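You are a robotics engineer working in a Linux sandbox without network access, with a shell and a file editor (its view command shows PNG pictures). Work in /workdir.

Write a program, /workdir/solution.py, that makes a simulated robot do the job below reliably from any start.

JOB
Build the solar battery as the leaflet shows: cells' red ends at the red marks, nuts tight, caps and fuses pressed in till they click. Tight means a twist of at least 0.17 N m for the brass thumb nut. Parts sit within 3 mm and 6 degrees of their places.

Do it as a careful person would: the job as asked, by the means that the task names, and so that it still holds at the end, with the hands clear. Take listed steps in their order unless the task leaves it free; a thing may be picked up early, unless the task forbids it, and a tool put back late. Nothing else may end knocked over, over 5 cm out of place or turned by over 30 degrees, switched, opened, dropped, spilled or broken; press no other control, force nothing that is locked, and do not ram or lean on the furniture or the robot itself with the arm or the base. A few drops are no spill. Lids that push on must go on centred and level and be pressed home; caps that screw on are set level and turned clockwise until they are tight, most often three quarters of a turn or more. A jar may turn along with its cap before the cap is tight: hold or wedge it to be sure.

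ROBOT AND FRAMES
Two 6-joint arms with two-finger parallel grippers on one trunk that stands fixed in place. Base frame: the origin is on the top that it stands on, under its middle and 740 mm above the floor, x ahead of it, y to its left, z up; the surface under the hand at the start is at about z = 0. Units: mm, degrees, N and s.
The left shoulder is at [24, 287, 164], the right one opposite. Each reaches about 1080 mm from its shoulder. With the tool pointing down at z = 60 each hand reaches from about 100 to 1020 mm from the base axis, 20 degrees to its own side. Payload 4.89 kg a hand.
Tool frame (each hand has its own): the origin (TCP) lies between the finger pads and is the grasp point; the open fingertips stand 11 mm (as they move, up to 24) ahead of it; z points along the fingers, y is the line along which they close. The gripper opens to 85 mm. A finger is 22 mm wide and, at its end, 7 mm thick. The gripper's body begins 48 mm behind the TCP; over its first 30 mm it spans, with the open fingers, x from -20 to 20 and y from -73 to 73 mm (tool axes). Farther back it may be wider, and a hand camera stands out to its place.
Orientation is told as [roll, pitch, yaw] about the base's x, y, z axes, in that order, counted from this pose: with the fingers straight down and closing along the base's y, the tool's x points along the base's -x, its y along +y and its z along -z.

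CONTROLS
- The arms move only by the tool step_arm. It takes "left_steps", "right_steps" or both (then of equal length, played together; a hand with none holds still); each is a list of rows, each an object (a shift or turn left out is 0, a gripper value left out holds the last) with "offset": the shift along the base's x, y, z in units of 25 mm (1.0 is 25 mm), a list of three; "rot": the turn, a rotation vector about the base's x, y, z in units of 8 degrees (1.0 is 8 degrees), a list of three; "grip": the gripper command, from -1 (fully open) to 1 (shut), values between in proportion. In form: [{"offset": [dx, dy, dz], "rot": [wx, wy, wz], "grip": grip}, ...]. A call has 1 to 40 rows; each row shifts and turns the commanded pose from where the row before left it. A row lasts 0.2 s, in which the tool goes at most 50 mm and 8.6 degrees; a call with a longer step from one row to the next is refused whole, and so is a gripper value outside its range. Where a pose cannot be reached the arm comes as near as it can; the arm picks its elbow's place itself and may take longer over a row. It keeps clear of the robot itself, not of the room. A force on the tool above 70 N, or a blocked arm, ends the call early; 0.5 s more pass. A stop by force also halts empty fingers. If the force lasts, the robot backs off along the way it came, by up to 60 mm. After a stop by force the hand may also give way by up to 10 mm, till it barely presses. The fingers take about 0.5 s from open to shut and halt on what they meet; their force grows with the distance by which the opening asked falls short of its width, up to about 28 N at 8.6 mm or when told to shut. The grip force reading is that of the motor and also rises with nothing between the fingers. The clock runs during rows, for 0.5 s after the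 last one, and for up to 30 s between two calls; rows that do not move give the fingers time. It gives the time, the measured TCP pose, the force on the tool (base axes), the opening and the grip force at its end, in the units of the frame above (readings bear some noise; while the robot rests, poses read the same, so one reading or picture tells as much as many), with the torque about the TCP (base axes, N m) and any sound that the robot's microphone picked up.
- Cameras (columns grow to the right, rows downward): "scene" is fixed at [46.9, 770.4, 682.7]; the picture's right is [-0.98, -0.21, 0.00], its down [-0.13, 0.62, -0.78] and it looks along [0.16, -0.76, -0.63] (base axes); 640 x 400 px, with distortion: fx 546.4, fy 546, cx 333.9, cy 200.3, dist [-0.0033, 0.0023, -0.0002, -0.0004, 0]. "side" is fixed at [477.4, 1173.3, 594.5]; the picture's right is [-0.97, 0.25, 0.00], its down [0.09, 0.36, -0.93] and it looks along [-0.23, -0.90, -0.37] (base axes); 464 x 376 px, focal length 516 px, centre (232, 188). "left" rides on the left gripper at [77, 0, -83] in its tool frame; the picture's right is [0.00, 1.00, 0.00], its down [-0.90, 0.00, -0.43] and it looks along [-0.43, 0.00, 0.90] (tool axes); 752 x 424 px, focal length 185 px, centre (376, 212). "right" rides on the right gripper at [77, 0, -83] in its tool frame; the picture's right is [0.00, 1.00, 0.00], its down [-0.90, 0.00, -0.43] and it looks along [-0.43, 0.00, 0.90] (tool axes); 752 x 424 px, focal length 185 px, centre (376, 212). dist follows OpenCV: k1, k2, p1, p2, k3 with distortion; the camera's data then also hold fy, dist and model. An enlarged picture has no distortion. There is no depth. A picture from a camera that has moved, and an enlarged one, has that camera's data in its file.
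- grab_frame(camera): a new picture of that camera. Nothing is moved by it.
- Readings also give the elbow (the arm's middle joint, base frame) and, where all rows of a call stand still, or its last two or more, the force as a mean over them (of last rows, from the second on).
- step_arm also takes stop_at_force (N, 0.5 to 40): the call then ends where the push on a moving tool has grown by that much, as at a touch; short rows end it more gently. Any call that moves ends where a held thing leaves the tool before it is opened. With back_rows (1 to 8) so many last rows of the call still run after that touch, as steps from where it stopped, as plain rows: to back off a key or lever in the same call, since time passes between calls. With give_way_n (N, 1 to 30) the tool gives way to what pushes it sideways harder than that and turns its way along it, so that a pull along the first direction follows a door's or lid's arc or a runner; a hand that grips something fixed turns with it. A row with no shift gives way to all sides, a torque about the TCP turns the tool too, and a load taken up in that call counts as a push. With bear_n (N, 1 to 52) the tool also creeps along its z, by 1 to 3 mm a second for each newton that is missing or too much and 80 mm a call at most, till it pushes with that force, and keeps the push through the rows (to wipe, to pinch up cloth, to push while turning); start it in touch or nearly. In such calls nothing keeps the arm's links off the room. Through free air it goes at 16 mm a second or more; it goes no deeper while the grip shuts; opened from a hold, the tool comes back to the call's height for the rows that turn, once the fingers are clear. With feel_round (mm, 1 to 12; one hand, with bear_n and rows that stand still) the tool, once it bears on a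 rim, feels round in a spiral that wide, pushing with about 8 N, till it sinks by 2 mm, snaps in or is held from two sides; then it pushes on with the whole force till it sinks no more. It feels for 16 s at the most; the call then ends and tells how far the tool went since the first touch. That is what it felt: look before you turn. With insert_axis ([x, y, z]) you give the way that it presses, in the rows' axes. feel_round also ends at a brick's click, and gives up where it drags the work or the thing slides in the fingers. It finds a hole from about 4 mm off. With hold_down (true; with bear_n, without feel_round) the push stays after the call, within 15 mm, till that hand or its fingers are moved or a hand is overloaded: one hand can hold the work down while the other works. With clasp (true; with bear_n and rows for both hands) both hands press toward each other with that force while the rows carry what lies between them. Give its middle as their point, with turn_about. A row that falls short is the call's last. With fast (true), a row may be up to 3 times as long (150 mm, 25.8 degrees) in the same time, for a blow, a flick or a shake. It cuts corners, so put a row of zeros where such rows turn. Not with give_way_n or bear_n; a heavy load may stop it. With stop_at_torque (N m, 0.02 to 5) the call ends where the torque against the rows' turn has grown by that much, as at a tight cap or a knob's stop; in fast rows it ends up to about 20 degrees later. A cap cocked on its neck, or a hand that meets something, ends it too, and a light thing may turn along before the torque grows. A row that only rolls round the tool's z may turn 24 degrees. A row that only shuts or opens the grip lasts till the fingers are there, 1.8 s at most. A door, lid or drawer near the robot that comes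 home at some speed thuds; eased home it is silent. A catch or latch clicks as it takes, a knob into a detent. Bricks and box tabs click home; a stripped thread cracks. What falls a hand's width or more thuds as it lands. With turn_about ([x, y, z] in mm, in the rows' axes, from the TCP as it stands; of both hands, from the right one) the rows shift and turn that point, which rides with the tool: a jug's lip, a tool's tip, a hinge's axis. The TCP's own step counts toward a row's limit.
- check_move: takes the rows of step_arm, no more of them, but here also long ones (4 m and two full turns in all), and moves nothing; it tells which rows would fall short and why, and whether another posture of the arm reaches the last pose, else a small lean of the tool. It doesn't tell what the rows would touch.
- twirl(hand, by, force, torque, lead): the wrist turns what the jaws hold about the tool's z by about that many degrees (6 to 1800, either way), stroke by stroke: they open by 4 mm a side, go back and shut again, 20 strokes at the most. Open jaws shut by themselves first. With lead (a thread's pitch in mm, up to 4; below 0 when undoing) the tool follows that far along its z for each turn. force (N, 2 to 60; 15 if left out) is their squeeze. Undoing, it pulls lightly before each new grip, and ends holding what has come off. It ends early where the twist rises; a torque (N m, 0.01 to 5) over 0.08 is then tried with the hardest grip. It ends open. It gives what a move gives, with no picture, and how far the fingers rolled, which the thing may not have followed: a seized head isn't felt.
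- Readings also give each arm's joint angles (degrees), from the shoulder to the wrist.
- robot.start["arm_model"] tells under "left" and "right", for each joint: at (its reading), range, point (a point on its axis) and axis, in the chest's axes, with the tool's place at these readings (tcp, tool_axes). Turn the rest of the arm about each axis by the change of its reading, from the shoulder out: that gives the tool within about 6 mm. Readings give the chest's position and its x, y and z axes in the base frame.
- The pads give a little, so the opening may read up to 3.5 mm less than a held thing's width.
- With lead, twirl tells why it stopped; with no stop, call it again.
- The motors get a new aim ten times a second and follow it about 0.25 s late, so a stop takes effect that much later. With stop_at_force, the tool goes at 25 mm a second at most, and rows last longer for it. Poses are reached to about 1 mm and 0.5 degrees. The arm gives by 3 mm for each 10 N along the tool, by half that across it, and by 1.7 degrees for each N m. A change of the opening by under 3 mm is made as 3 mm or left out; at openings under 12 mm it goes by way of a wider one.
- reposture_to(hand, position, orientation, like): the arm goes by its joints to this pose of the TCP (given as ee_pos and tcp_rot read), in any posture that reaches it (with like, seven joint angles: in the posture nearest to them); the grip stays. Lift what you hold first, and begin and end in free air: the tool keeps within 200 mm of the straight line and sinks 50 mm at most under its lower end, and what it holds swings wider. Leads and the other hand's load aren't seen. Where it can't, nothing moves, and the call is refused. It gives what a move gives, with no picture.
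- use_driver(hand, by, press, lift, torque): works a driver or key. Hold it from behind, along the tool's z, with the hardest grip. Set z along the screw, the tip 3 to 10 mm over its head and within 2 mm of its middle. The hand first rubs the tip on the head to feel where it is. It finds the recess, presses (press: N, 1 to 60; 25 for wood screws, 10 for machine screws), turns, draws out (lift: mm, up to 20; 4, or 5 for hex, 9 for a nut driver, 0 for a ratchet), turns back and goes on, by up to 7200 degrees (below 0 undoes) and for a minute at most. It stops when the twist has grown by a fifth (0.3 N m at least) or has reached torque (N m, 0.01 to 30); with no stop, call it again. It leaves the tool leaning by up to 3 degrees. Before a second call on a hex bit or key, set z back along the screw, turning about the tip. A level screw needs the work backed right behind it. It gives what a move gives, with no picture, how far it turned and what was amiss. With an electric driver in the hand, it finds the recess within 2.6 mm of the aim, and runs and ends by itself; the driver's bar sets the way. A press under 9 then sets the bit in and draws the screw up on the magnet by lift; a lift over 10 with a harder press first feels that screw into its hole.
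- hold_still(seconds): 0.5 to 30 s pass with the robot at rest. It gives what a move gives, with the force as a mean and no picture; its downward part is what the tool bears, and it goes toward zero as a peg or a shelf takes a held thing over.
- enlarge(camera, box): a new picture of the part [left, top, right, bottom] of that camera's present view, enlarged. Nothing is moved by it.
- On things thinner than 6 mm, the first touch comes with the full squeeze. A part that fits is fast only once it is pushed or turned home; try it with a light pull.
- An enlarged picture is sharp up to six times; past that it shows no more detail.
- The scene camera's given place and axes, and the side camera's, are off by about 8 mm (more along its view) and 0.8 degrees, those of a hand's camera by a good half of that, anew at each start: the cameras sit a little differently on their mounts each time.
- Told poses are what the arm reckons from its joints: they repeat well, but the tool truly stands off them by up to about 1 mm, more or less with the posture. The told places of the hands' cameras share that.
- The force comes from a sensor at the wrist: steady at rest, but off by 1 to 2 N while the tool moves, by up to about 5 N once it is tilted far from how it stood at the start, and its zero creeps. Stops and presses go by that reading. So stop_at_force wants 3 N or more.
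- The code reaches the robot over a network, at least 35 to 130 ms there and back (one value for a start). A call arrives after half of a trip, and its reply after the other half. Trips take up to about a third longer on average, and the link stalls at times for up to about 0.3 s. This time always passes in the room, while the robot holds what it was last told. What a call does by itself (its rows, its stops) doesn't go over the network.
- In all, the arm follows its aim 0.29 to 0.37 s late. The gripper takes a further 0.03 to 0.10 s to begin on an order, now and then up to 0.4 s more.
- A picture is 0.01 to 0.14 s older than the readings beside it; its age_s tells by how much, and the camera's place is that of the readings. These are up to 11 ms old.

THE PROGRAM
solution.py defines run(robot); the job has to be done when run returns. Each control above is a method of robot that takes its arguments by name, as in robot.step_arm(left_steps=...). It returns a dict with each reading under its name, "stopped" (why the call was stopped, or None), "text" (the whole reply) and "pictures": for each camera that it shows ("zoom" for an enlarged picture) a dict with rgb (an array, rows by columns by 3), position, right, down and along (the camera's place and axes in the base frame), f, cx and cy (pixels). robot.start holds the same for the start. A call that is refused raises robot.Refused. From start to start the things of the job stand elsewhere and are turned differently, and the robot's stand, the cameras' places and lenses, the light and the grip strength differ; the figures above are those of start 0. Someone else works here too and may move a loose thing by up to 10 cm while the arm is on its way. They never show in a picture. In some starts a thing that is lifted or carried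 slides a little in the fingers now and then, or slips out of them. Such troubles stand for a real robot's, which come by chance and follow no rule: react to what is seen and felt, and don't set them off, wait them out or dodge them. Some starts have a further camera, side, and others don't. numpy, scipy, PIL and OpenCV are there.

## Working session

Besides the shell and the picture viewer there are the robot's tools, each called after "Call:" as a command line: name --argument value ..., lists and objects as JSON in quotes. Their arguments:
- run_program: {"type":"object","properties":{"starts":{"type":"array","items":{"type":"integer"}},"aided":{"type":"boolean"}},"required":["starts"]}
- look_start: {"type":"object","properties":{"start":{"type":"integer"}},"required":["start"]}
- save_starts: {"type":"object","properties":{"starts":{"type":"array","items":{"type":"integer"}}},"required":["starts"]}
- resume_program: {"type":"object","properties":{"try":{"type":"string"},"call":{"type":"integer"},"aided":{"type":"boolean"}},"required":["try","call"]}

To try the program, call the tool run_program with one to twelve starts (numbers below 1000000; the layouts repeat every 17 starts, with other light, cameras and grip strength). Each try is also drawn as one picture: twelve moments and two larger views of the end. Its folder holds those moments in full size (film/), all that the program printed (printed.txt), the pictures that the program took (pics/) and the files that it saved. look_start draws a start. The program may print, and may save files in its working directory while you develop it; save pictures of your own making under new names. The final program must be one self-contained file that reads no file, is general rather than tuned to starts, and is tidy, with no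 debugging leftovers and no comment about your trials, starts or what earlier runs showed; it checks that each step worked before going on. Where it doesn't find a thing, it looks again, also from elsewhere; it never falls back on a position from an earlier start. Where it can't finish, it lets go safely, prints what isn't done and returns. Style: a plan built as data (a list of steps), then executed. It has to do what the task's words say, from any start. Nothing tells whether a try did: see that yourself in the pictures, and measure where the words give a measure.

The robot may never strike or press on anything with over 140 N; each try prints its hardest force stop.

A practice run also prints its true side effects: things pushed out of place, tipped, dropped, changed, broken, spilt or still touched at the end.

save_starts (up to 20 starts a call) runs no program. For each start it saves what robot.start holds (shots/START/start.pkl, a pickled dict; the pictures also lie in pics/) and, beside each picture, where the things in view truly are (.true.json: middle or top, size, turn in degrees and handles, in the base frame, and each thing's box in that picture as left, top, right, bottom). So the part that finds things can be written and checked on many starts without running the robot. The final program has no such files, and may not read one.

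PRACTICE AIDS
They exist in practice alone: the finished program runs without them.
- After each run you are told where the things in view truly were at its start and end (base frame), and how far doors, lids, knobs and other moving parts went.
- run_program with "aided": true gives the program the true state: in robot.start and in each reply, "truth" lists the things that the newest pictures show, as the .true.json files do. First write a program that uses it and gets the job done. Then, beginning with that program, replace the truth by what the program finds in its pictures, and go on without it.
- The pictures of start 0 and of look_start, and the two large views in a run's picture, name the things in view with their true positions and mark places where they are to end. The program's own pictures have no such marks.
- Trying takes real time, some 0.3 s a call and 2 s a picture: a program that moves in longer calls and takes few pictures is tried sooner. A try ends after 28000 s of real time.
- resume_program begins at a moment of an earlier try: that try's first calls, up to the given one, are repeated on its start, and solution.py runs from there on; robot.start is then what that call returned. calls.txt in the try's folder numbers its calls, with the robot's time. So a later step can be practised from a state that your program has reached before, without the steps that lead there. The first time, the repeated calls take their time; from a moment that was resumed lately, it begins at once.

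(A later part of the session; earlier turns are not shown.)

```bash
cd /workdir/dev; cat src/40_room.py
```

```text
# ---------------------------------------------------------------- room to move

class Relief:
    """The height of things over a patch of the table, also when they are thickened by some margins."""

    def __init__(self, things, low, high, pitch, margins):
        self.low, self.pitch = np.array(low[:2], float), pitch
        self.shape = np.ceil((np.array(high[:2]) - self.low) / pitch).astype(int)
        heights = np.zeros(self.shape, np.float32)
        for thing in things:
            back = inverse(thing.pose)
            for solid in thing.part.solids:
                cells = self.cells(apply(thing.pose, solid.corners))
                (x0, y0), (x1, y1) = cells.min(0), cells.max(0) + 1
                if solid.half[2] > PAINT and x1 - x0 > 1 and y1 - y0 > 1:
                    places = np.moveaxis(np.mgrid[x0:x1, y0:y1, :1][..., 0], 0, -1) * pitch + [*self.low, 500]
                    drop = cast([solid], apply(back, places), np.broadcast_to(-back[:3, 2], places.shape))[0]
                    heights[x0:x1, y0:y1] = np.maximum(heights[x0:x1, y0:y1], 500 - drop)
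        sizes = [2 * round(margin / pitch) + 1 for margin in margins]
        self.levels = [cv2.dilate(heights, cv2.getStructuringElement(cv2.MORPH_ELLIPSE, (size, size))) for size in sizes]

    def cells(self, points):
        return np.clip(np.rint((points[..., :2] - self.low) / self.pitch).astype(int), 0, self.shape - 1)

    def headroom(self, points):
        """For each margin, how far the points lie above the things."""
        cells = self.cells(points)
        flat = cells[..., 0] * self.shape[1] + cells[..., 1]
        return np.array([points[..., 2] - level.ravel()[flat] for level in self.levels])


class Table:
    """What a survey shows besides the parts: where the table is bare, the trays and the leaflet."""
    PITCH = 4

    def __init__(self, views):
        self.grid = np.moveaxis(np.mgrid[0:700:self.PITCH, -1100:1300:self.PITCH, 6:7][..., 0], 0, -1).astype(float)
        self.refresh(views)
        self.leaflet, self.back = [], 560
        behind_trays = self.grid[..., 0] > min([tray.corners[:, 0].max() for tray in self.trays], default=450)
        strips = self.patches(self.seen(views, "paper", (1, 88)) * behind_trays, 1000)
        for patch in sorted(strips, key=lambda strip: strip[:, 0].min())[:1]:
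            self.back, sides = patch[:, 0].min(), (patch[:, 1].min(), patch[:, 1].max())
            sheet = Part("leaflet", [box("paper", (300, np.ptp(sides) + 20, 8), 150, 0, -4)])
            self.leaflet = [Thing(sheet, shift(self.back, np.mean(sides)) @ turn(Y, -50))]

    def refresh(self, views):
        """Notes where the table is bare and where the trays stand."""
        self.elbow_room = self.PITCH * cv2.distanceTransform(self.seen(views, "table", (1, 1)), cv2.DIST_L2, 3)
        self.trays = []
        for patch in self.patches(self.seen(views, "wood", (5, 5)), 8000):
            (x, y), (length, width), angle = cv2.minAreaRect(patch.astype(np.float32))
            solids = [box("any", (length, width, 6))]
            solids += [box("any", (5, width + 2, 10.5), side * (length - 3) / 2) for side in (-1, 1)]
            solids += [box("any", (length + 2, 5, 10.5), 0, side * (width - 3) / 2) for side in (-1, 1)]
            if not self.level(x * X + y * Y):
                self.trays.append(Thing(Part("tray", solids), shift(x, y) @ turn(Z, angle)))

    @property
    def fixtures(self):
        return self.trays + self.leaflet

    def seen(self, views, colour, least):
        """Where some view shows the colour, in patches of at least that many cells each way."""
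        mask = np.uint8(np.max([view.likeness_at(self.grid, colour) > 0.5 for view in views], 0))
        mask = cv2.morphologyEx(mask, cv2.MORPH_CLOSE, np.ones((3, 3)))
        return cv2.morphologyEx(mask, cv2.MORPH_OPEN, np.ones(least))

    def patches(self, mask, least_area):
        _, labels, stats, _ = cv2.connectedComponentsWithStats(np.uint8(mask))
        areas = stats[1:, cv2.CC_STAT_AREA] * self.PITCH ** 2
        return [self.grid[labels == index + 1][:, :2] for index in np.argsort(-areas) if areas[index] > least_area]

    def level(self, point):
        """The height of the tray or of the table under a point."""
        return 6 * any(fills(tray, point * [1, 1, 0] + 3 * Z) for tray in self.trays)

    def free_spots(self, thing, others, goal):
        """Places, some way apart, where the thing would have the bare table to itself, each with a cost."""
        spots, room = self.grid[::5, ::5].reshape(-1, 3) * [1, 1, 0], self.elbow_room[::5, ::5].ravel()
        for other in others:
            local = apply(inverse(other.pose), spots + other.centre * Z) - other.part.centre
            apart = norm(np.maximum(abs(local) - np.ptp(other.part.corners, axis=0) / 2, 0))
            room = np.minimum(room, apart - 0.4 * other.corners[:, 2].max())
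        room, away = room - thing.part.radius, norm(spots - thing.centre)
        usable = (spots[:, 0] > 100) & (spots[:, 0] < self.back - 20) & (room > 15) & (away > 50)
        costs = np.maximum(50 - room, 0) / 25 + away / 800 + norm(spots - goal) / 250
        chosen = []
        for index in np.flatnonzero(usable)[np.argsort(costs[usable])]:
            if len(chosen) < 10 and all(norm(spots[index] - place) > 90 for place, _ in chosen):
                chosen.append((spots[index], costs[index]))
        return chosen


class Room:
    """Where the arms may go: clear of themselves, the walls and the fixed cameras. While one works, the other stands aside."""
    STANDS = ((65, 380), (95, 300), (45, 330), (30, 400), (15, 400), (0, 400), (-15, 400))
    UNDER_SHOULDER = ((150, 165, 195, 225), (70, 88, 112, 999))

    def __init__(self, robot, arms):
        self.arms = arms
        self.cameras = np.array([picture["position"] for name, picture in robot.start["pictures"].items()
                                 if name in ("scene", "side")])
        self.sides = (min(arms[1].pose[1, 3] - 470, -520), max(arms[0].pose[1, 3] + 250, 900))
        self.stands = {}
        self.mind([])

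    def mind(self, things):
        """Notes how far each arm may swing outward before its shoulder meets one of the things, and where it can stand aside."""
        points = np.vstack([0 * X] + [edge_points(thing) for thing in things])
        for arm in self.arms:
            out = (points - arm.root)[:, :2] * [1, arm.side]
            out = out[points[:, 2] > np.interp(norm(out), *self.UNDER_SHOULDER)]
            arm.most_swing = 60 + np.degrees(np.arctan2(out[:, 1], out[:, 0])).min(initial=180)
            stands = np.array([shift(*arm.root[:2]) @ turn(Z, arm.side * swing) @ shift(reach, -arm.side * arm.wrist_offset, 270)
                               @ turn(Z, -arm.side * swing / 2) @ TOOL_DOWN for swing, reach in self.STANDS])
            free = arm.posture(stands)[2] & (self.leeway(arm, arm.balls(stands)) >= 5)
            self.stands[arm] = stands[free][:3] if free.any() else stands[-1:]

    def other(self, arm):
        return self.arms[arm is self.arms[0]]

    def leeway(self, arm, balls):
        """For each pose, how far the arm is from coming too near itself or the room."""
        limb, radii = balls[:, LIMB, :3], balls[:, LIMB, 3]
        return np.min([gaps(balls[:, HAND], balls[:, TRUNK]) - 20,
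                       (limb[..., 1] - radii).min(1) - self.sides[0], self.sides[1] - (limb[..., 1] + radii).max(1),
                       730 - (limb[..., 0] + radii).max(1),
                       (norm(limb[..., :2] - [-40, 0]) - radii).min(1) - 35,
                       (norm(limb[:, :, None] - self.cameras).min(2) - radii).min(1) - 70], 0)

    def passing(self, arm, balls):
        """For each stand of the other arm and each pose, how far the arm is from coming too near it."""
        other = self.other(arm)
        return np.array([gaps(balls[:, OUTER], stand) - 28 for stand in other.balls(self.stands[other])])

    def strain(self, arm, tools):
        """A cost for each tool pose: small where the arm is at ease, infinite where it can't or mustn't be."""
        angles, corners, in_reach = arm.posture(tools)
        balls = arm.balls(tools)
        room = np.minimum(self.leeway(arm, balls), self.passing(arm, balls).max(0))
        cost = (np.clip(1 - room / 30, 0, 1) + np.clip(3 - room / 2, 0, 3) + np.clip(abs(angles[:, 3]) - 140, 0, 30) / 60
                + np.clip(norm(corners[:, -1] - arm.root) - 680, 0, 200) / 150)
        for tool, penalty in arm.shunned:
            along = (norm(tools[:, :3, 3] - tool[:3, 3]) < 20) & (angle_between(tools[:, :3, 2], tool[:3, 2]) < 10)
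            cost += np.where(along, np.where(angle_between(tools[:, :3, 0], tool[:3, 0]) < 25, penalty, min(penalty / 5, 2)), 0)
        return np.where(in_reach & (room > 0), cost, np.inf)

    def way(self, arm, start, end):
        """Poses that lead from start to end, if need be by a bow round the arm's own column or away from the wall."""
        direct = arm.path(start, end)
        middle = direct[len(direct) // 2 - 1]
        outward = unit((middle[:3, 3] - arm.root) * [1, 1, 0])
        vias = [shift(*bow * outward) @ middle for bow in (0, -60, 60, -130, 130, -220)]
        ways = np.array([arm.path(start, via, 6) + arm.path(via, end, 6) for via in vias])
        return ways[np.isinf(self.strain(arm, ways.reshape(-1, 4, 4))).reshape(len(ways), -1).sum(1).argmin()]

    def stand_for(self, arm, tools):
        """The stand at which the other arm leaves the most room for these poses."""
        other = self.other(arm)
        room = np.minimum(self.passing(arm, arm.balls(np.array(tools))).min(1), 25)
        return self.stands[other][np.argmax(room + [4 * other.is_at(stand) for stand in self.stands[other]])]


# ---------------------------------------------------------------- choosing grips

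def tip_height(tools, openings):
    """The height of the fingertips' lowest corner at each tool pose."""
    across, closing, along, height = np.moveaxis(tools[..., 2, :], -1, 0)
    return height + fingertip(openings) * along - 11 * abs(across) - (openings / 2 + 7) * abs(closing)


@functools.lru_cache(None)
def grips_of(part):
    """Ways to hold a part: the tool's poses in the part's frame, the widths, and costs for the poorer holds."""
    grips = []
    for number, pinch in enumerate(part.pinches):
        faces, closing = pinch.faces, np.eye(3)[pinch.axis]
        width, area = 2 * faces.half[pinch.axis], 4 * faces.half.prod() / faces.half[pinch.axis]
        face = np.insert(list(itertools.product(np.linspace(-0.95, 0.95, 20), repeat=2)), pinch.axis, 0, 1) * faces.half
        face[:, 1] *= 0.2 if faces.round else 1
        pads = np.array(list(itertools.product(np.linspace(-11, 11, 7), (-width / 2 - 3, width / 2 + 3), (0, -4, -8, -12, -16))))
        turns = [(turn(Z, spin), np.eye(4)) for spin in range(0, 360, 15)] if faces.round else \
            [(np.eye(4), turn(Z, spin)) for spin in (0, 180)]
        pitch = 2 if faces.round or area > 500 else 1
        for slant in range(0, 360, 15):
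            along = apply(turn(closing, slant), -X if pinch.axis == 2 else -Z)
            axes, extent = np.c_[np.cross(closing, along), closing, along], abs(along) @ faces.half
            offsets = np.arange(-10, 11, 2.5 * pitch) if slant % 90 else [0]
            depths = np.arange(4.5, np.clip(2 * extent - 1.9, 7, 17), pitch)
            tips = np.array([(offset, 0, depth - extent) for offset in offsets for depth in depths])
            relative = face @ axes - tips[:, None]
            held = (relative[..., 2] < 0) & (abs(relative[..., 0]) < 11)
            hold = held.mean(1) * area
            costs = (3 * np.maximum(1 - hold / min(0.7 * area, 300), 0) + 0.3 * number + pinch.risk
                     + abs(held @ face @ axes[:, 0]) / np.maximum(held.sum(1), 1) / 8)
            points = faces.centre + (tips[:, None] + pads) @ axes.T
            free = ((part.corners - faces.centre) @ along).min() > tips[:, 2] - 48
            for solid in part.solids:
                free &= (abs(points - solid.centre) > solid.half + 1.5).any(2).all(1)
            for index in np.flatnonzero(free & (hold > min(45, 0.4 * area))):
                tool = pose(faces.centre + axes @ (tips[index] - fingertip(width) * Z), axes)
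                grips += [(before @ tool @ after, width, costs[index]) for before, after in turns]
    return tuple(np.array(each) for each in zip(*grips))


def edge_points(thing):
    return apply(thing.pose, np.vstack([solid_edges(solid, 999 * X, 2)[0] for solid in thing.part.solids]))


@functools.lru_cache(None)
def hand_points(opening):
    solids = gripper(opening).solids
    return np.vstack([solid_edges(solid, 999 * X, 5)[0] for solid in solids] + [gripper(opening).corners])


def pokes(point, opening, slants):
    """Tool poses with the fingertips at a point; at a slant, it is their lower edge that is there."""
    return np.array([shift(*point) @ turn(Z, yaw) @ turn(Y, slant) @ TOOL_DOWN @ shift(11 * np.sign(slant), 0, -fingertip(opening))
                     for slant in slants for yaw in range(0, 360, 15)])


def spokes(tool, lengths):
    """No shift, and level shifts of these lengths in eight directions about the tool."""
    closing = unit(tool[:3, 1] * [1, 1, 0])
    return [0 * X] + [length * apply(turn(Z, heading), closing) for length in lengths for heading in range(0, 360, 45)]


def leans(tools):
    return angle_between(tools[..., :3, 2], -Z)


@dataclass
class Carry:
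    """How a thing is taken and where it goes.

    grip: the tool's pose in the thing's frame. staged: it goes to the table.
    """
    cost: float
    arm: Arm
    grip: np.ndarray
    width: float
    opening: float
    target: np.ndarray = None
    staged: bool = False

    @property
    def holds(self):
        return self.arm.width > self.width - 5


class Surroundings:
    """The things that a hand has to keep clear of, and what it costs to be among them."""
    STEEPEST = 62
    RELEASE = 5
    CLEARANCE = 18

    def __init__(self, room, things):
        self.room, self.things = room, things
        self.coarse = Relief(things, (-100, -1200), (900, 1400), 6, (45,))
        self.top = 22 + max([100] + [thing.corners[:, 2].max() for thing in things if thing.part.name != "leaflet"])

    def close_up(self, point):
        return Relief(self.things, point - 260, point + 260, 1, (1.4, 3, 7))

    def lifted(self, tools, load=None):
        """The tool poses raised, if need be, until the hand and its load (points in the tool's frame) clear everything."""
        points = apply_each(tools, np.vstack([gripper(30).corners] + ([] if load is None else [load])))
        tools = tools.copy()
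        tools[:, 2, 3] += np.maximum(np.maximum(self.top - points[..., 2], 10 - self.coarse.headroom(points)[0]).max(1), 0)
        return tools

    def low_way(self, arm, end, floor, back):
        """Poses that take the arm's load to the pose end, or just above it, so that it has little way to fall.

        The load keeps close above the things under it, but no lower than floor. It goes round the high ones,
        by a shift at each end of the way and a bow between, and stays in front of x = back.
        """
        relief = Relief(self.things, (-100, -1200), (900, 1400), 4, (12,))
        direct = np.array([arm.aim] * 8 + arm.path(arm.aim, end, 22) + [end] * 8)
        held = apply_each(direct, arm.load)
        points = np.hstack([held, apply_each(direct, hand_points(round(arm.width))[::3])])
        bottoms, index = held[..., 2].min(1), np.arange(len(direct))[:, None]
        leaving, arriving = np.interp(index, (0, 7, 29), (0, 1, 0)), np.interp(index, (7, 29, 37), (0, 1, 0))
        sideways = unit(np.cross(Z, end[:3, 3] - arm.aim[:3, 3]))
        options = []
        for out, into, bow in itertools.product(spokes(arm.aim, (110, 200)), spokes(end, (100, 150)), (0, -300, 300)):
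            shifts = leaving * out + arriving * into + leaving * arriving * bow * sideways
            needed = maximum_filter1d(bottoms + self.CLEARANCE - relief.headroom(points + shifts[:, None])[0].min(1), 3)
            shifts[:, 2] = np.maximum(needed, max(floor, bottoms.min())) - bottoms
            shifts[[0, -1], 2] = np.maximum(shifts[[0, -1], 2], 0)
            risks = 0.5 + (np.maximum(needed, floor) / 35) ** 2 + 15 * (held[..., 0].max(1) + shifts[:, 0] > back)
            options.append((risks @ norm(np.diff(direct[:, :3, 3] + shifts, axis=0, prepend=direct[:1, :3, 3])), shifts))
        allowed, best = min(self.room.strain(arm, direct[[0, -1]]).max(), 2) + 0.7, (np.inf, None)
        for risk, shifts in sorted(options, key=lambda option: option[0]):
            if risk < best[0]:
                way = direct.copy()
                way[:, :3, 3] += shifts
                way[:, 2, 3] += maximum_filter1d(np.maximum(-self.wrist_room(arm, way), 0), 3)
                excess = np.clip(self.room.strain(arm, way) - allowed, 0, 20).sum()
                best = min(best, (risk + 1000 * excess, way), key=lambda option: option[0])
        return best[1]

    def wrist_room(self, arm, tools):
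        wrist = arm.balls(tools)[:, WRIST]
        return (self.coarse.headroom(wrist)[0] - wrist[..., 3]).min(1)

    def arm_cost(self, arm, tools, load=None):
        cost = np.maximum(self.room.strain(arm, tools), self.room.strain(arm, self.lifted(tools, load)))
        cost += np.interp(leans(tools), (0, 45, 60), (0, 1.8, 4))
        return np.where((self.wrist_room(arm, tools) > 0) & (leans(tools) < self.STEEPEST), cost, np.inf)

    @staticmethod
    def hand_cost(relief, tools, openings):
        points = np.vstack([hand_points(round(opening)) for opening in openings])
        touches = np.hstack([relief.headroom(apply_each(some, points)).min(-1) < 1
                             for some in np.array_split(tools, 1 + len(tools) // 100)])
        return np.where(touches[0], np.inf, 0.9 * touches[1] + 0.4 * touches[2])

    def takes(self, thing, arms, grips, widths, costs):
        """Ways to take the thing with these grips, the cheapest first."""
        tools, floor = thing.pose @ grips, np.clip(thing.corners[:, 2].min(), 0, 6)
        usable = np.flatnonzero((leans(tools) < self.STEEPEST) & (abs(tools[:, 2, 1]) < 0.35)
                                & (tip_height(tools, widths) > floor + 1) & (widths < 80))
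        relief = self.close_up(thing.centre)
        found = []
        for width in set(widths[usable]):
            some = usable[widths[usable] == width]
            by_arm = [self.arm_cost(arm, tools[some]) + costs[some] + 0.1 * abs(tools[some, 2, 1]) * 57 for arm in arms]
            worth_it = np.argsort(np.min(by_arm, 0))[:min(600, np.isfinite(np.min(by_arm, 0)).sum())]
            if not len(worth_it):
                continue
            openings = [min(width + extra, 85) for extra in (16, 8)]
            by_opening = np.array([self.hand_cost(relief, tools[some[worth_it]], (width, opening)) + extra_cost
                                   for opening, extra_cost in zip(openings, (0, 0.5))])
            for arm, arm_costs in zip(arms, by_arm):
                found += [Carry(cost, arm, grips[index], width, openings[choice]) for cost, index, choice
                          in zip(arm_costs[worth_it] + by_opening.min(0), some[worth_it], by_opening.argmin(0))
                          if np.isfinite(cost)]
        return sorted(found, key=lambda carry: carry.cost)

    def with_target(self, part, carry, targets, relief, extra=0.0):
        """The carry with the cheapest of the targets."""
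        tools = targets @ carry.grip
        costs = self.arm_cost(carry.arm, tools, apply(inverse(carry.grip), part.corners)) + extra
        costs = costs + abs(carry.arm.posture(tools)[0][:, 3]) / 900
        near = np.argsort(costs)[:24]
        costs = costs[near] + self.hand_cost(relief, tools[near], (carry.width + self.RELEASE,))
        return dataclasses.replace(carry, cost=carry.cost + costs.min(), target=targets[near[costs.argmin()]])

    def to_seat(self, thing, seat, arms):
        """The cheapest way to carry the thing straight to its seat, or None."""
        targets, relief = seat @ turns_of(thing.part), self.close_up(seat[:3, 3])
        grips, widths, costs = grips_of(thing.part)
        suit = (leans(grips) < self.STEEPEST) & (abs(grips[:, 2, 1]) < 0.1) & (tip_height(grips, widths) > 1)
        takes = self.takes(thing, arms, grips[suit], widths[suit], costs[suit])
        best = None
        for arm in arms:
            for carry in [each for each in takes if each.arm is arm][:40]:
                if best is None or carry.cost < best.cost - 0.15:
                    carry = self.with_target(thing.part, carry, targets, relief)
                    best = carry if carry.cost < (best.cost if best else np.inf) else best
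        return best

    def to_open(self, thing):
        """How to drag a thing by its top to where it can be gripped: the arm, its pose on the thing and the shift; or None."""
        relief, outline = self.close_up(thing.centre), edge_points(thing)
        clearance = cv2.distanceTransform(np.uint8(relief.levels[0] < max(outline[:, 2].min(), 0) + 3), cv2.DIST_L2, 3)
        ends = []
        for heading in range(0, 360, 15):
            track = np.outer(np.arange(0, 151, 5), apply(turn(Z, heading), X))
            room = clearance[tuple(np.moveaxis(relief.cells(outline + track[:, None]), -1, 0))]
            free = np.logical_and.accumulate(np.diff((room == 0).sum(1), prepend=len(outline)) <= 0)
            ends += [(min(room[index].min(), 30) - index / 2, track[index]) for index in np.flatnonzero(free)[4:]]
        moves = []
        for _, move in sorted(ends, key=lambda end: -end[0]):
            if len(moves) < 8 and all(norm(move - other) > 25 for other in moves):
                moves.append(move)
        top = apply(thing.pose, thing.part.pinches[0].faces.centre) * [1, 1, 0] + outline[:, 2].max() * Z
        tools = pokes(top, 0, (0, -15, 15, -30, 30, -45, 45))
        options = [(np.inf, None)]
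        for move in moves:
            onward = self.takes(Thing(thing.part, shift(*move) @ thing.pose), self.room.arms, *grips_of(thing.part))
            hand = np.max([self.hand_cost(relief, shift(*share * move) @ tools, (0,)) for share in (0, 0.3, 0.65, 1)], 0)
            extra = (onward[0].cost if onward else 15) + norm(move) / 100
            for arm in self.room.arms:
                costs = hand + np.maximum(self.arm_cost(arm, tools), self.arm_cost(arm, shift(*move) @ tools))
                options.append((costs.min() + extra, (arm, tools[costs.argmin()], move)))
        return min(options, key=lambda option: option[0])[1]

    def awkwardness(self, frames):
        """For poses of a thing on the table, what it would cost to take it from the side of its top."""
        top = frames[0, :3, 2] * [1, 1, 0]
        lean = shift(z=25) @ turn(np.cross(Z, top), 45) @ turn(Z, np.degrees(np.arctan2(top[1], top[0])))
        tools = frames @ pose(rotation=frames[0, :3, :3].T) @ lean
        return np.min([self.arm_cost(arm, tools @ turn(Z, spin) @ TOOL_DOWN)
                       for arm in self.room.arms for spin in (0, 180)], 0).clip(0, 8)

    def to_table(self, thing, rest, spots):
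        """Ways to take the thing and set it down in that pose on one of the spots, the cheapest first."""
        rests = rest @ turns_of(thing.part)

        def rest_for(grips, widths):
            """The pose that suits each grip, raised if the fingertips would else be in the table."""
            frames = rests[np.argmin(grips[:, :3, 2] @ rests[:, 2, :3].T + 2 * abs(grips[:, :3, 1] @ rests[:, 2, :3].T), -1)]
            drops = np.maximum(1.5 - tip_height(frames @ grips, widths), 0)
            frames[:, 2, 3] += drops
            return frames, drops

        grips, widths, costs = grips_of(thing.part)
        frames, drops = rest_for(grips, widths)
        suit = (leans(frames @ grips) < self.STEEPEST) & (abs((frames @ grips)[:, 2, 1]) < 0.35) & (drops < 6)
        takes = self.takes(thing, self.room.arms, grips[suit], widths[suit], (costs + drops / 3)[suit])
        takes = [carry for arm in self.room.arms for carry in [each for each in takes if each.arm is arm][:2]]
        carries = []
        for place, extra in spots if takes else ():
            relief = Relief(self.things, place - 200, place + 200, 3, (3, 6, 12))
            places = np.array([shift(*place) @ turn(Z, spin) for spin in range(0, 360, 30)])
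            extra = extra + self.awkwardness(places @ rest) / 2
            carries.append(min((self.with_target(thing.part, carry, places @ rest_for(carry.grip[None], carry.width)[0], relief, extra)
                                for carry in takes), key=lambda carry: carry.cost))
        return sorted((dataclasses.replace(carry, staged=True) for carry in carries if np.isfinite(carry.cost)),
                      key=lambda carry: carry.cost)
```

```bash
cd /workdir/dev; cat src/45_fallen.py src/50_bench.py
```

```text
# ---------------------------------------------------------------- finding a part that lies askew

class Remainder:
    """A view in which what the known things hide, or account for, counts neither for nor against a colour."""

    def __init__(self, view, known):
        self.view, self.eye, self.project, self.contains = view, view.eye, view.project, view.contains
        pixels = 4.0 * np.moveaxis(np.mgrid[:view.size[1] // 4, :view.size[0] // 4][::-1], 0, -1)
        rays, tones = view.rays(pixels), view.tones(view.sample(pixels))
        hits = first_hits(known + [view.hand], view.eye, rays.reshape(-1, 3))
        depth, _, _, colour = (each.reshape(pixels.shape[:2]) for each in hits)
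        height, explained = np.rint(np.minimum(depth, 9999) * rays[..., 2]), 0.9 * (colour == COLOUR_NUMBER["paper"])
        for number in np.unique(colour[colour >= COLOUR_NUMBER["grey"]]):
            expected = np.float32(cv2.dilate(np.uint8(colour == number), np.ones((3, 3))))
            top = cv2.erode(np.uint8((colour == number) & (height == np.median(height[colour == number]))), np.ones((3, 3))) > 0
            if top.any():
                expected[top] = np.interp(abs(tones[top, 2] - np.median(tones[top, 2])), (0.05, 0.15), (1, 0))
            explained = np.maximum(explained, expected * likeness(tones, number))
        self.layers = np.float32(np.dstack([depth, explained]))

    def likeness_at(self, points, colour):
        layers = cv2.remap(self.layers, np.float32(self.project(points) / 4), None, cv2.INTER_NEAREST,
                           borderMode=cv2.BORDER_REPLICATE)
        shown = 0.3 + self.view.likeness_at(points, colour) * (0.7 - 0.47 * layers[..., 1])
        return np.where(self.contains(self.project(points)) & (norm(points - self.eye) < layers[..., 0] + 3), shown, 0.5)


class Hunt:
    """A search for a part that may lie at any angle, also on other things, within reach of a point."""
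    ROUNDS = ((150, 16), (110, 14), (80, 12), (50, 10), (30, 8), (25, 7), (20, 6), (16, 5), (16, 4), (16, 3), (16, 2), (16, 2))
    BROOD = 12
    chance = np.random.default_rng(0)

    def __init__(self, part, views, known, point, reach):
        self.part, self.views, self.known = part, views, known
        self.remainders = [Remainder(view, known) for view in views]
        self.relief = Relief(known, point - reach - 150, point + reach + 150, 2, (0, 4))
        self.rim = edge_points(Thing(part, np.eye(4)))[::5]
        places = point * [1, 1, 0] + self.chance.uniform((-reach, -reach, 0), (reach, reach, 130), (300, 300, 3))
        self.places = {}
        for colour in skin(part):
            worth = sum(each.likeness_at(places, colour) for each in self.remainders)
            self.places[colour] = places.reshape(-1, 3)[np.argsort(-worth.ravel())[:300]]

    def scatter(self, up, askew, count=1000):
        """Poses with that axis up, or more or less so, that put each of the part's colours where the views show it."""
        batches = []
        for colour, (points, _) in skin(self.part).items():
            angles = self.chance.normal(0, 22 * askew, (count, 3))
            angles[:, 2] = self.chance.uniform(0, 360, count)
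            poses = np.tile(resting(self.part, up), (count, 1, 1))
            poses[:, :3, :3] = Rotation.from_euler("xyz", angles, degrees=True).as_matrix() @ poses[:, :3, :3]
            spots = (poses[:, :3, :3] @ self.chance.choice(points, count)[..., None])[..., 0]
            poses[:, :3, 3] = self.chance.choice(self.places[colour], count) - spots
            batches.append(poses)
        return np.vstack(batches)

    def rate(self, poses, askew):
        """Sets the poses down on what is under them, with some play if they are askew, and gives their merits."""
        points = apply_each(poses, self.rim)
        exact, rough = self.relief.headroom(points).min(-1)
        poses[:, 2, 3] -= np.minimum(points[..., 2].min(1) + 1, np.maximum(rough - 12, 0)) if askew else exact
        return colour_merit(self.part, poses, self.remainders)[0]

    def ranked(self, poses, merit):
        """The poses, the best first; the best at each place counts double, so that no place crowds out the others."""
        order = np.argsort(-merit)
        places = apply_each(poses[order], self.part.centre[None])[:, 0] // (2 * self.part.radius)
        leads = np.isin(np.arange(len(order)), np.unique(places, axis=0, return_index=True)[1])
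        return poses[order[np.argsort(-merit[order] * (1 + leads))]]

    def shaken(self, poses, size, askew):
        """The poses, each turned by about that many degrees and shifted to match."""
        steps = self.chance.normal(0, size, (len(poses), 6)) * np.r_[[0.1 + self.part.radius / 100] * 3, askew, askew, 1]
        return nudged(self.part, poses, steps * (self.chance.random(steps.shape) < 0.6))

    def best_poses(self, up, askew):
        """The best few poses that scattered ones lead to, in rounds of ever smaller steps by ever fewer of them."""
        poses = self.scatter(up, askew)
        merit = self.rate(poses, askew)
        for count, size in self.ROUNDS:
            parents = self.ranked(poses, merit)[:count]
            poses = np.vstack([parents, self.shaken(np.tile(parents, (self.BROOD, 1, 1)), size, askew)])
            merit = self.rate(poses, askew)
            best = count * merit.reshape(-1, count).argmax(0) + np.arange(count)
            poses, merit = poses[best], merit[best]
        return distinct(self.part, self.ranked(poses, merit)[:np.sum(merit > 0)])[:5]

    def fitted(self, frame, askew):
        thing = Thing(self.part, frame)
        views = best_views(inner_points(thing), self.views, self.known)
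        fit([thing], views, self.known, (6, 6, 6, 12, 12, 12) if askew else (6, 6, 2, 0.5, 0.5, 12), (3 + self.part.radius / 12, 4, 2.5, 2, 1.5, 1))
        gap = np.clip(self.relief.headroom(edge_points(thing))[0].min(), 0, 10)
        doubt(thing, self.remainders, self.known, [max(thing.corners[:, 2].min() - gap, 0)])
        return thing

    def finds(self):
        """The things that the search comes up with, fitted to the views' edges; the best are shaken and fitted again."""
        things = [self.fitted(each, askew) for up in self.part.rests for askew in (0, 1) for each in self.best_poses(up, askew)]
        for count, size in ((4, 16), (3, 12), (2, 8)) if things else ():
            best = distinct(self.part, [thing.pose for thing in sorted(things, key=standing, reverse=True)])[:count]
            things += [self.fitted(each, 1) for each in self.shaken(np.array(best * 4), size, 1)]
        return [thing for thing in things if thing.weight > 35]

# ---------------------------------------------------------------- knowing where things are

class Bench:
    """The arms and all that is known of the table; moves the cameras about to keep that knowledge fresh."""
    SURVEYS = ((0, 0), (120, 15), (-120, -15), (60, 30))
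    BEARINGS = (((-5, -12), (22, 12)), ((25, -15), (42, 15)))
    CLOSE, WIDE = 18, 130

    def __init__(self, robot):
        self.arms = [Arm(robot, "left"), Arm(robot, "right")]
        self.room = Room(robot, self.arms)
        self.span = (self.arms[1].pose[1, 3] - 100, min(self.arms[0].pose[1, 3] + 300, 680))
        self.base, self.table, self.surveys = None, None, 0
        self.loose, self.mounted = [], {}

    @property
    def assembly(self):
        return [self.base, *self.mounted.values()] if self.base else []

    def parts(self, *without):
        return [thing for thing in self.assembly + self.loose if thing not in without]

    def surroundings(self, *without):
        return Surroundings(self.room, self.parts(*without) + (self.table.fixtures if self.table else []))

    def travel(self, arm, tool, opening=None, parking=False):
        """Takes the empty hand up, and then over everything to the pose or to the clear height above it."""
        around = self.surroundings()
        risen, above = around.lifted(np.array([arm.aim, tool]))
        way = around.lifted(self.room.way(arm, risen, above))
        self.set_out(arm, [risen, *way, tool], parking)
        arm.move(way, opening=opening)

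    def set_out(self, arm, tools, parking=False):
        """Raises the hand to the first of the poses, and makes sure that the arm can go on through the others."""
        if tools[0][2, 3] > arm.aim[2, 3] + 1 and not arm.follow(tools[:1], 20) and arm.reply["stopped"]:
            raise Trouble(f"the {arm.name} hand is caught")
        if not parking:
            self.make_way(arm, tools)
        if not arm.reaches(tools[1:]):
            arm.shunned.append((tools[-1], np.inf))
            raise Trouble(f"the {arm.name} hand can't get there")

    def make_way(self, arm, tools):
        """Has the other arm stand aside for these poses of the arm."""
        other, stand = self.room.other(arm), self.room.stand_for(arm, tools)
        if not other.is_at(stand):
            self.travel(other, stand, parking=True)

    def sweep(self):
        """Pictures of the whole table; each sweep takes them from other places than the one before."""
        offset, yaw = self.SURVEYS[self.surveys % len(self.SURVEYS)]
        self.surveys += 1
        count = int(np.ceil((self.span[1] - self.span[0]) / 250)) + 1
        stations = np.clip(np.linspace(*self.span, count) + offset, *self.span)
        views = []
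        for arm in self.arms:
            mine = sorted((y for y in stations if (y - np.median(stations)) * arm.side > -10), key=lambda y: -arm.side * y)
            shots = [(shift(x, y, 335) @ turn(Z, yaw) @ turn(Y, tilt) @ TOOL_DOWN, edges)
                     for y in mine for x, tilt, edges in ((340, 10, (20, 310)), (440, 0, (270, 590)))]
            taken = []
            for tool, edges in shots:
                if np.isfinite(self.room.strain(arm, tool[None])[0]):
                    self.travel(arm, tool, opening=85)
                    taken.append(arm.picture([(x, tool[1, 3] + y, 0) for x in edges for y in (-215, 215)], 0))
            if arm.table_colour is None:
                arm.table_colour = table_colour([view.rgb for view in taken])
            views += taken
        return views

    def survey(self):
        """Finds the base and all loose parts afresh."""
        views = self.sweep()
        self.find_base(views)
        for arm in self.arms[::-1]:
            if not arm.calibrated:
                self.table = Table(views)
                self.calibrate(arm)
        self.table.refresh(views)
        self.loose = identify(FAMILIES, views, self.assembly, self.on_table)

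    def on_table(self, view, pixel):
        """The level on which a part seen at that pixel would lie; none beyond where parts can be."""
        point = view.on_level(pixel, 10)
        within = 40 < point[0] < self.table.back - 3 and abs(point[1] - self.base.centre[1]) < 620
        return {self.table.level(point)} if within else ()

    def on_base(self, thing):
        return (abs(apply(inverse(self.base.pose), thing.centre)) < BASE.corners.max(0))[:2].all()

    def find_base(self, views):
        """Finds the base, with what is mounted on it, wherever it stands in the views."""
        solids = [dataclasses.replace(solid, colour="any", centre=apply(step.seat, solid.centre))
                  for step in self.mounted for solid in step.part.solids]
        built = Part("battery", BASE.solids + solids, BASE.spots) if solids else BASE
        groups = [[view for view in views if view.arm is arm] for arm in self.arms] + [[view] for view in views]
        found = [thing for group in groups for thing in search(built, group, [], lambda *_: (-6, 4))]
        if not found:
            raise Trouble("the base is not to be seen")
        self.base = self.base or Thing(BASE, np.eye(4))
        self.place_base(max(found, key=standing).pose)
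        self.room.mind(self.assembly)

    def place_base(self, frame):
        """Takes the base, with what is mounted on it, to stand level on the table where a fit has put its top."""
        level = shift(*apply(frame, 84 * Z)[:2]) @ turn(Z, np.degrees(np.arctan2(frame[1, 0], frame[0, 0])))
        change, self.base.pose = level @ inverse(self.base.pose), level
        for thing in self.mounted.values():
            thing.pose = change @ thing.pose

    def calibrate(self, arm):
        """Looks at the base from six sides to learn how the camera sits on the hand."""
        around, plates = self.surroundings(), self.base.centre * [1, 1, 0] + 84 * Z
        tools = around.lifted(np.array([arm.viewpoint(plates, height, yaw, 8, aside) for yaw in range(0, 360, 30)
                                        for height in (150, 270) for aside in (-25, 0, 25)]))
        tools = tools[self.room.strain(arm, tools) < 0.6]
        traits = np.c_[tools[:, :3, 3] / 100, 1.5 * tools[:, :2, 0]]
        chosen = [0]
        while len(chosen) < min(6, len(tools)):
            chosen.append(norm(traits[:, None] - traits[chosen]).min(1).argmax())
        if len(chosen) > 1:
            views = []
            for tool in sorted(tools[chosen], key=lambda each: arm.posture(each[None])[0][0, 3]):
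                self.travel(arm, tool)
                views.append(arm.picture(self.base.corners, 5))
            arm.calibrated = calibrate(arm, views, self.base)
            if not arm.calibrated and self.surveys < 3:
                raise Trouble("the base has been moved")

    def look(self, thing, margin, handy=None, like=None):
        """Two pictures of the thing from places that see it unhindered.

        handy: the arm that had best take them. like: a tool pose to stay near to.
        """
        around, others = self.surroundings(), self.parts(thing)
        height = max(240 - thing.centre[2], 150, 1.7 * thing.part.radius, 1.9 * margin)
        options = []
        for arm, bearings in itertools.product(self.arms, self.BEARINGS):
            extra = 3 * (handy not in (arm, None)) + bearings[0][0] / 15
            if any(option[0] < extra + 1.5 for option in options):
                continue
            for yaw, tilt in itertools.product(range(0, 360, 30), (0, 20, -20)):
                tools = around.lifted(np.array([arm.viewpoint(thing.centre, height, yaw, *each, tilt) for each in bearings]))
                cost = self.room.strain(arm, tools).sum() + abs(tilt) / 30 + (tools[:, 2, 3].mean() - thing.centre[2]) / 100
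                if np.isfinite(cost):
                    rolls = arm.posture(np.array([tools[1], arm.aim if like is None else like]))[0][:, 3]
                    cost += np.ptp(rolls) / 200 + 4 * sum(hidden(inner_points(thing), arm, tool, others) for tool in tools)
                    options.append((cost + extra, arm, tools))
        if not options:
            raise Trouble(f"no camera gets near the {thing.part.name}")
        _, arm, tools = min(options, key=lambda option: option[0])
        views = []
        for tool in tools:
            self.travel(arm, tool, opening=85)
            views.append(arm.picture(thing.corners, margin))
        return views

    def recognise(self, thing, views, margin):
        """What the views show of the thing's family within the margin round its place, other than the known parts."""
        known, reach, bottom = self.parts(), thing.part.radius + margin, thing.corners[:, 2].min()
        raised = {bottom} if bottom > 14 or self.on_base(thing) else set()

        def levels(view, pixel):
            near = norm(view.on_level(pixel, thing.centre[2]) - thing.centre) < reach
            return raised | {self.table.level(view.on_level(pixel, 10))} if near else ()

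        def credible(each):
            return (each.support > SURE + (margin == self.CLOSE) * 2 / each.part.radius
                    and each.corners[:, 0].min() < self.table.back - 5 and not any(overlap(each, other) for other in self.loose))

        unmoved = Thing(thing.part, thing.pose)
        fit([unmoved], views, known, (3, 3, 3, 4, 4, 4), (4, 2.5, 1.5, 1))
        doubt(unmoved, views, known, raised | {self.table.level(thing.centre)})
        found = identify([family for family in FAMILIES if thing.part in family], views, known, levels, 12)
        found = list(filter(credible, contest(found, [unmoved])))
        if not any(each.part is thing.part and each.support > PLAIN for each in found):
            hunt = Hunt(thing.part, views, known + self.table.fixtures, thing.centre, reach)
            found = contest(found, sorted(filter(credible, hunt.finds()), key=standing)[-1:])
        return [straightened(each, views, known) for each in found]

    def inspect(self, thing, handy=None, like=None, margin=CLOSE):
        """Looks closely at where a loose thing was seen, and round about if it has gone; gives it as it lies now."""
        widened = False
        for _ in range(6):
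            views = self.look(thing, margin, handy, like)
            self.loose = [other for other in self.loose if other is not thing]
            found = self.recognise(thing, views, margin)
            self.loose += found
            alike, widened = [each for each in found if each.part is thing.part], widened or margin == self.WIDE
            if alike:
                expected, thing = thing.centre, max(alike, key=standing)
                if margin == self.CLOSE and norm(thing.centre - expected) < self.CLOSE:
                    return thing
            elif widened:
                break
            margin = self.CLOSE if alike else self.WIDE
        raise Trouble(f"the {thing.part.name} is not where it was")

    def follow_base(self, views, *others):
        """Fits the base and what is mounted on it to the views."""
        others = self.loose + [thing for thing in others if thing not in self.loose]
        before = self.base.pose
        self.place_base(before)
        found = fit(self.assembly, views, others, (3, 3, 0.4, 0.1, 0.1, 2))
        if not found:
            self.place_base(before)
        return found

    def seat(self, step):
        """The step's seat, on the studs as they really stand."""
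        seat = self.base.pose @ step.seat
        studs = [(apply(self.base.pose @ other.seat, stud), apply(thing.pose, stud))
                 for other, thing in self.mounted.items() if other.part is CELL for stud in ((0, 33, 85), (0, -33, 85))]
        studs += [(apply(self.base.pose, post),) * 2 for post in ((104, 33, 94), (-104, -33, 94))]
        studs = np.array([each for each in studs if norm((each[0] - seat[:3, 3])[:2]) < 30])
        if not len(studs):
            return seat
        drawn, real = studs[:, 0] * [1, 1, 0], studs[:, 1] * [1, 1, 0]
        twist = np.degrees(np.cross(unit(drawn[0] - drawn[-1]), unit(real[0] - real[-1])))
        return moved(seat, np.r_[np.mean(real - drawn, 0), twist])
```

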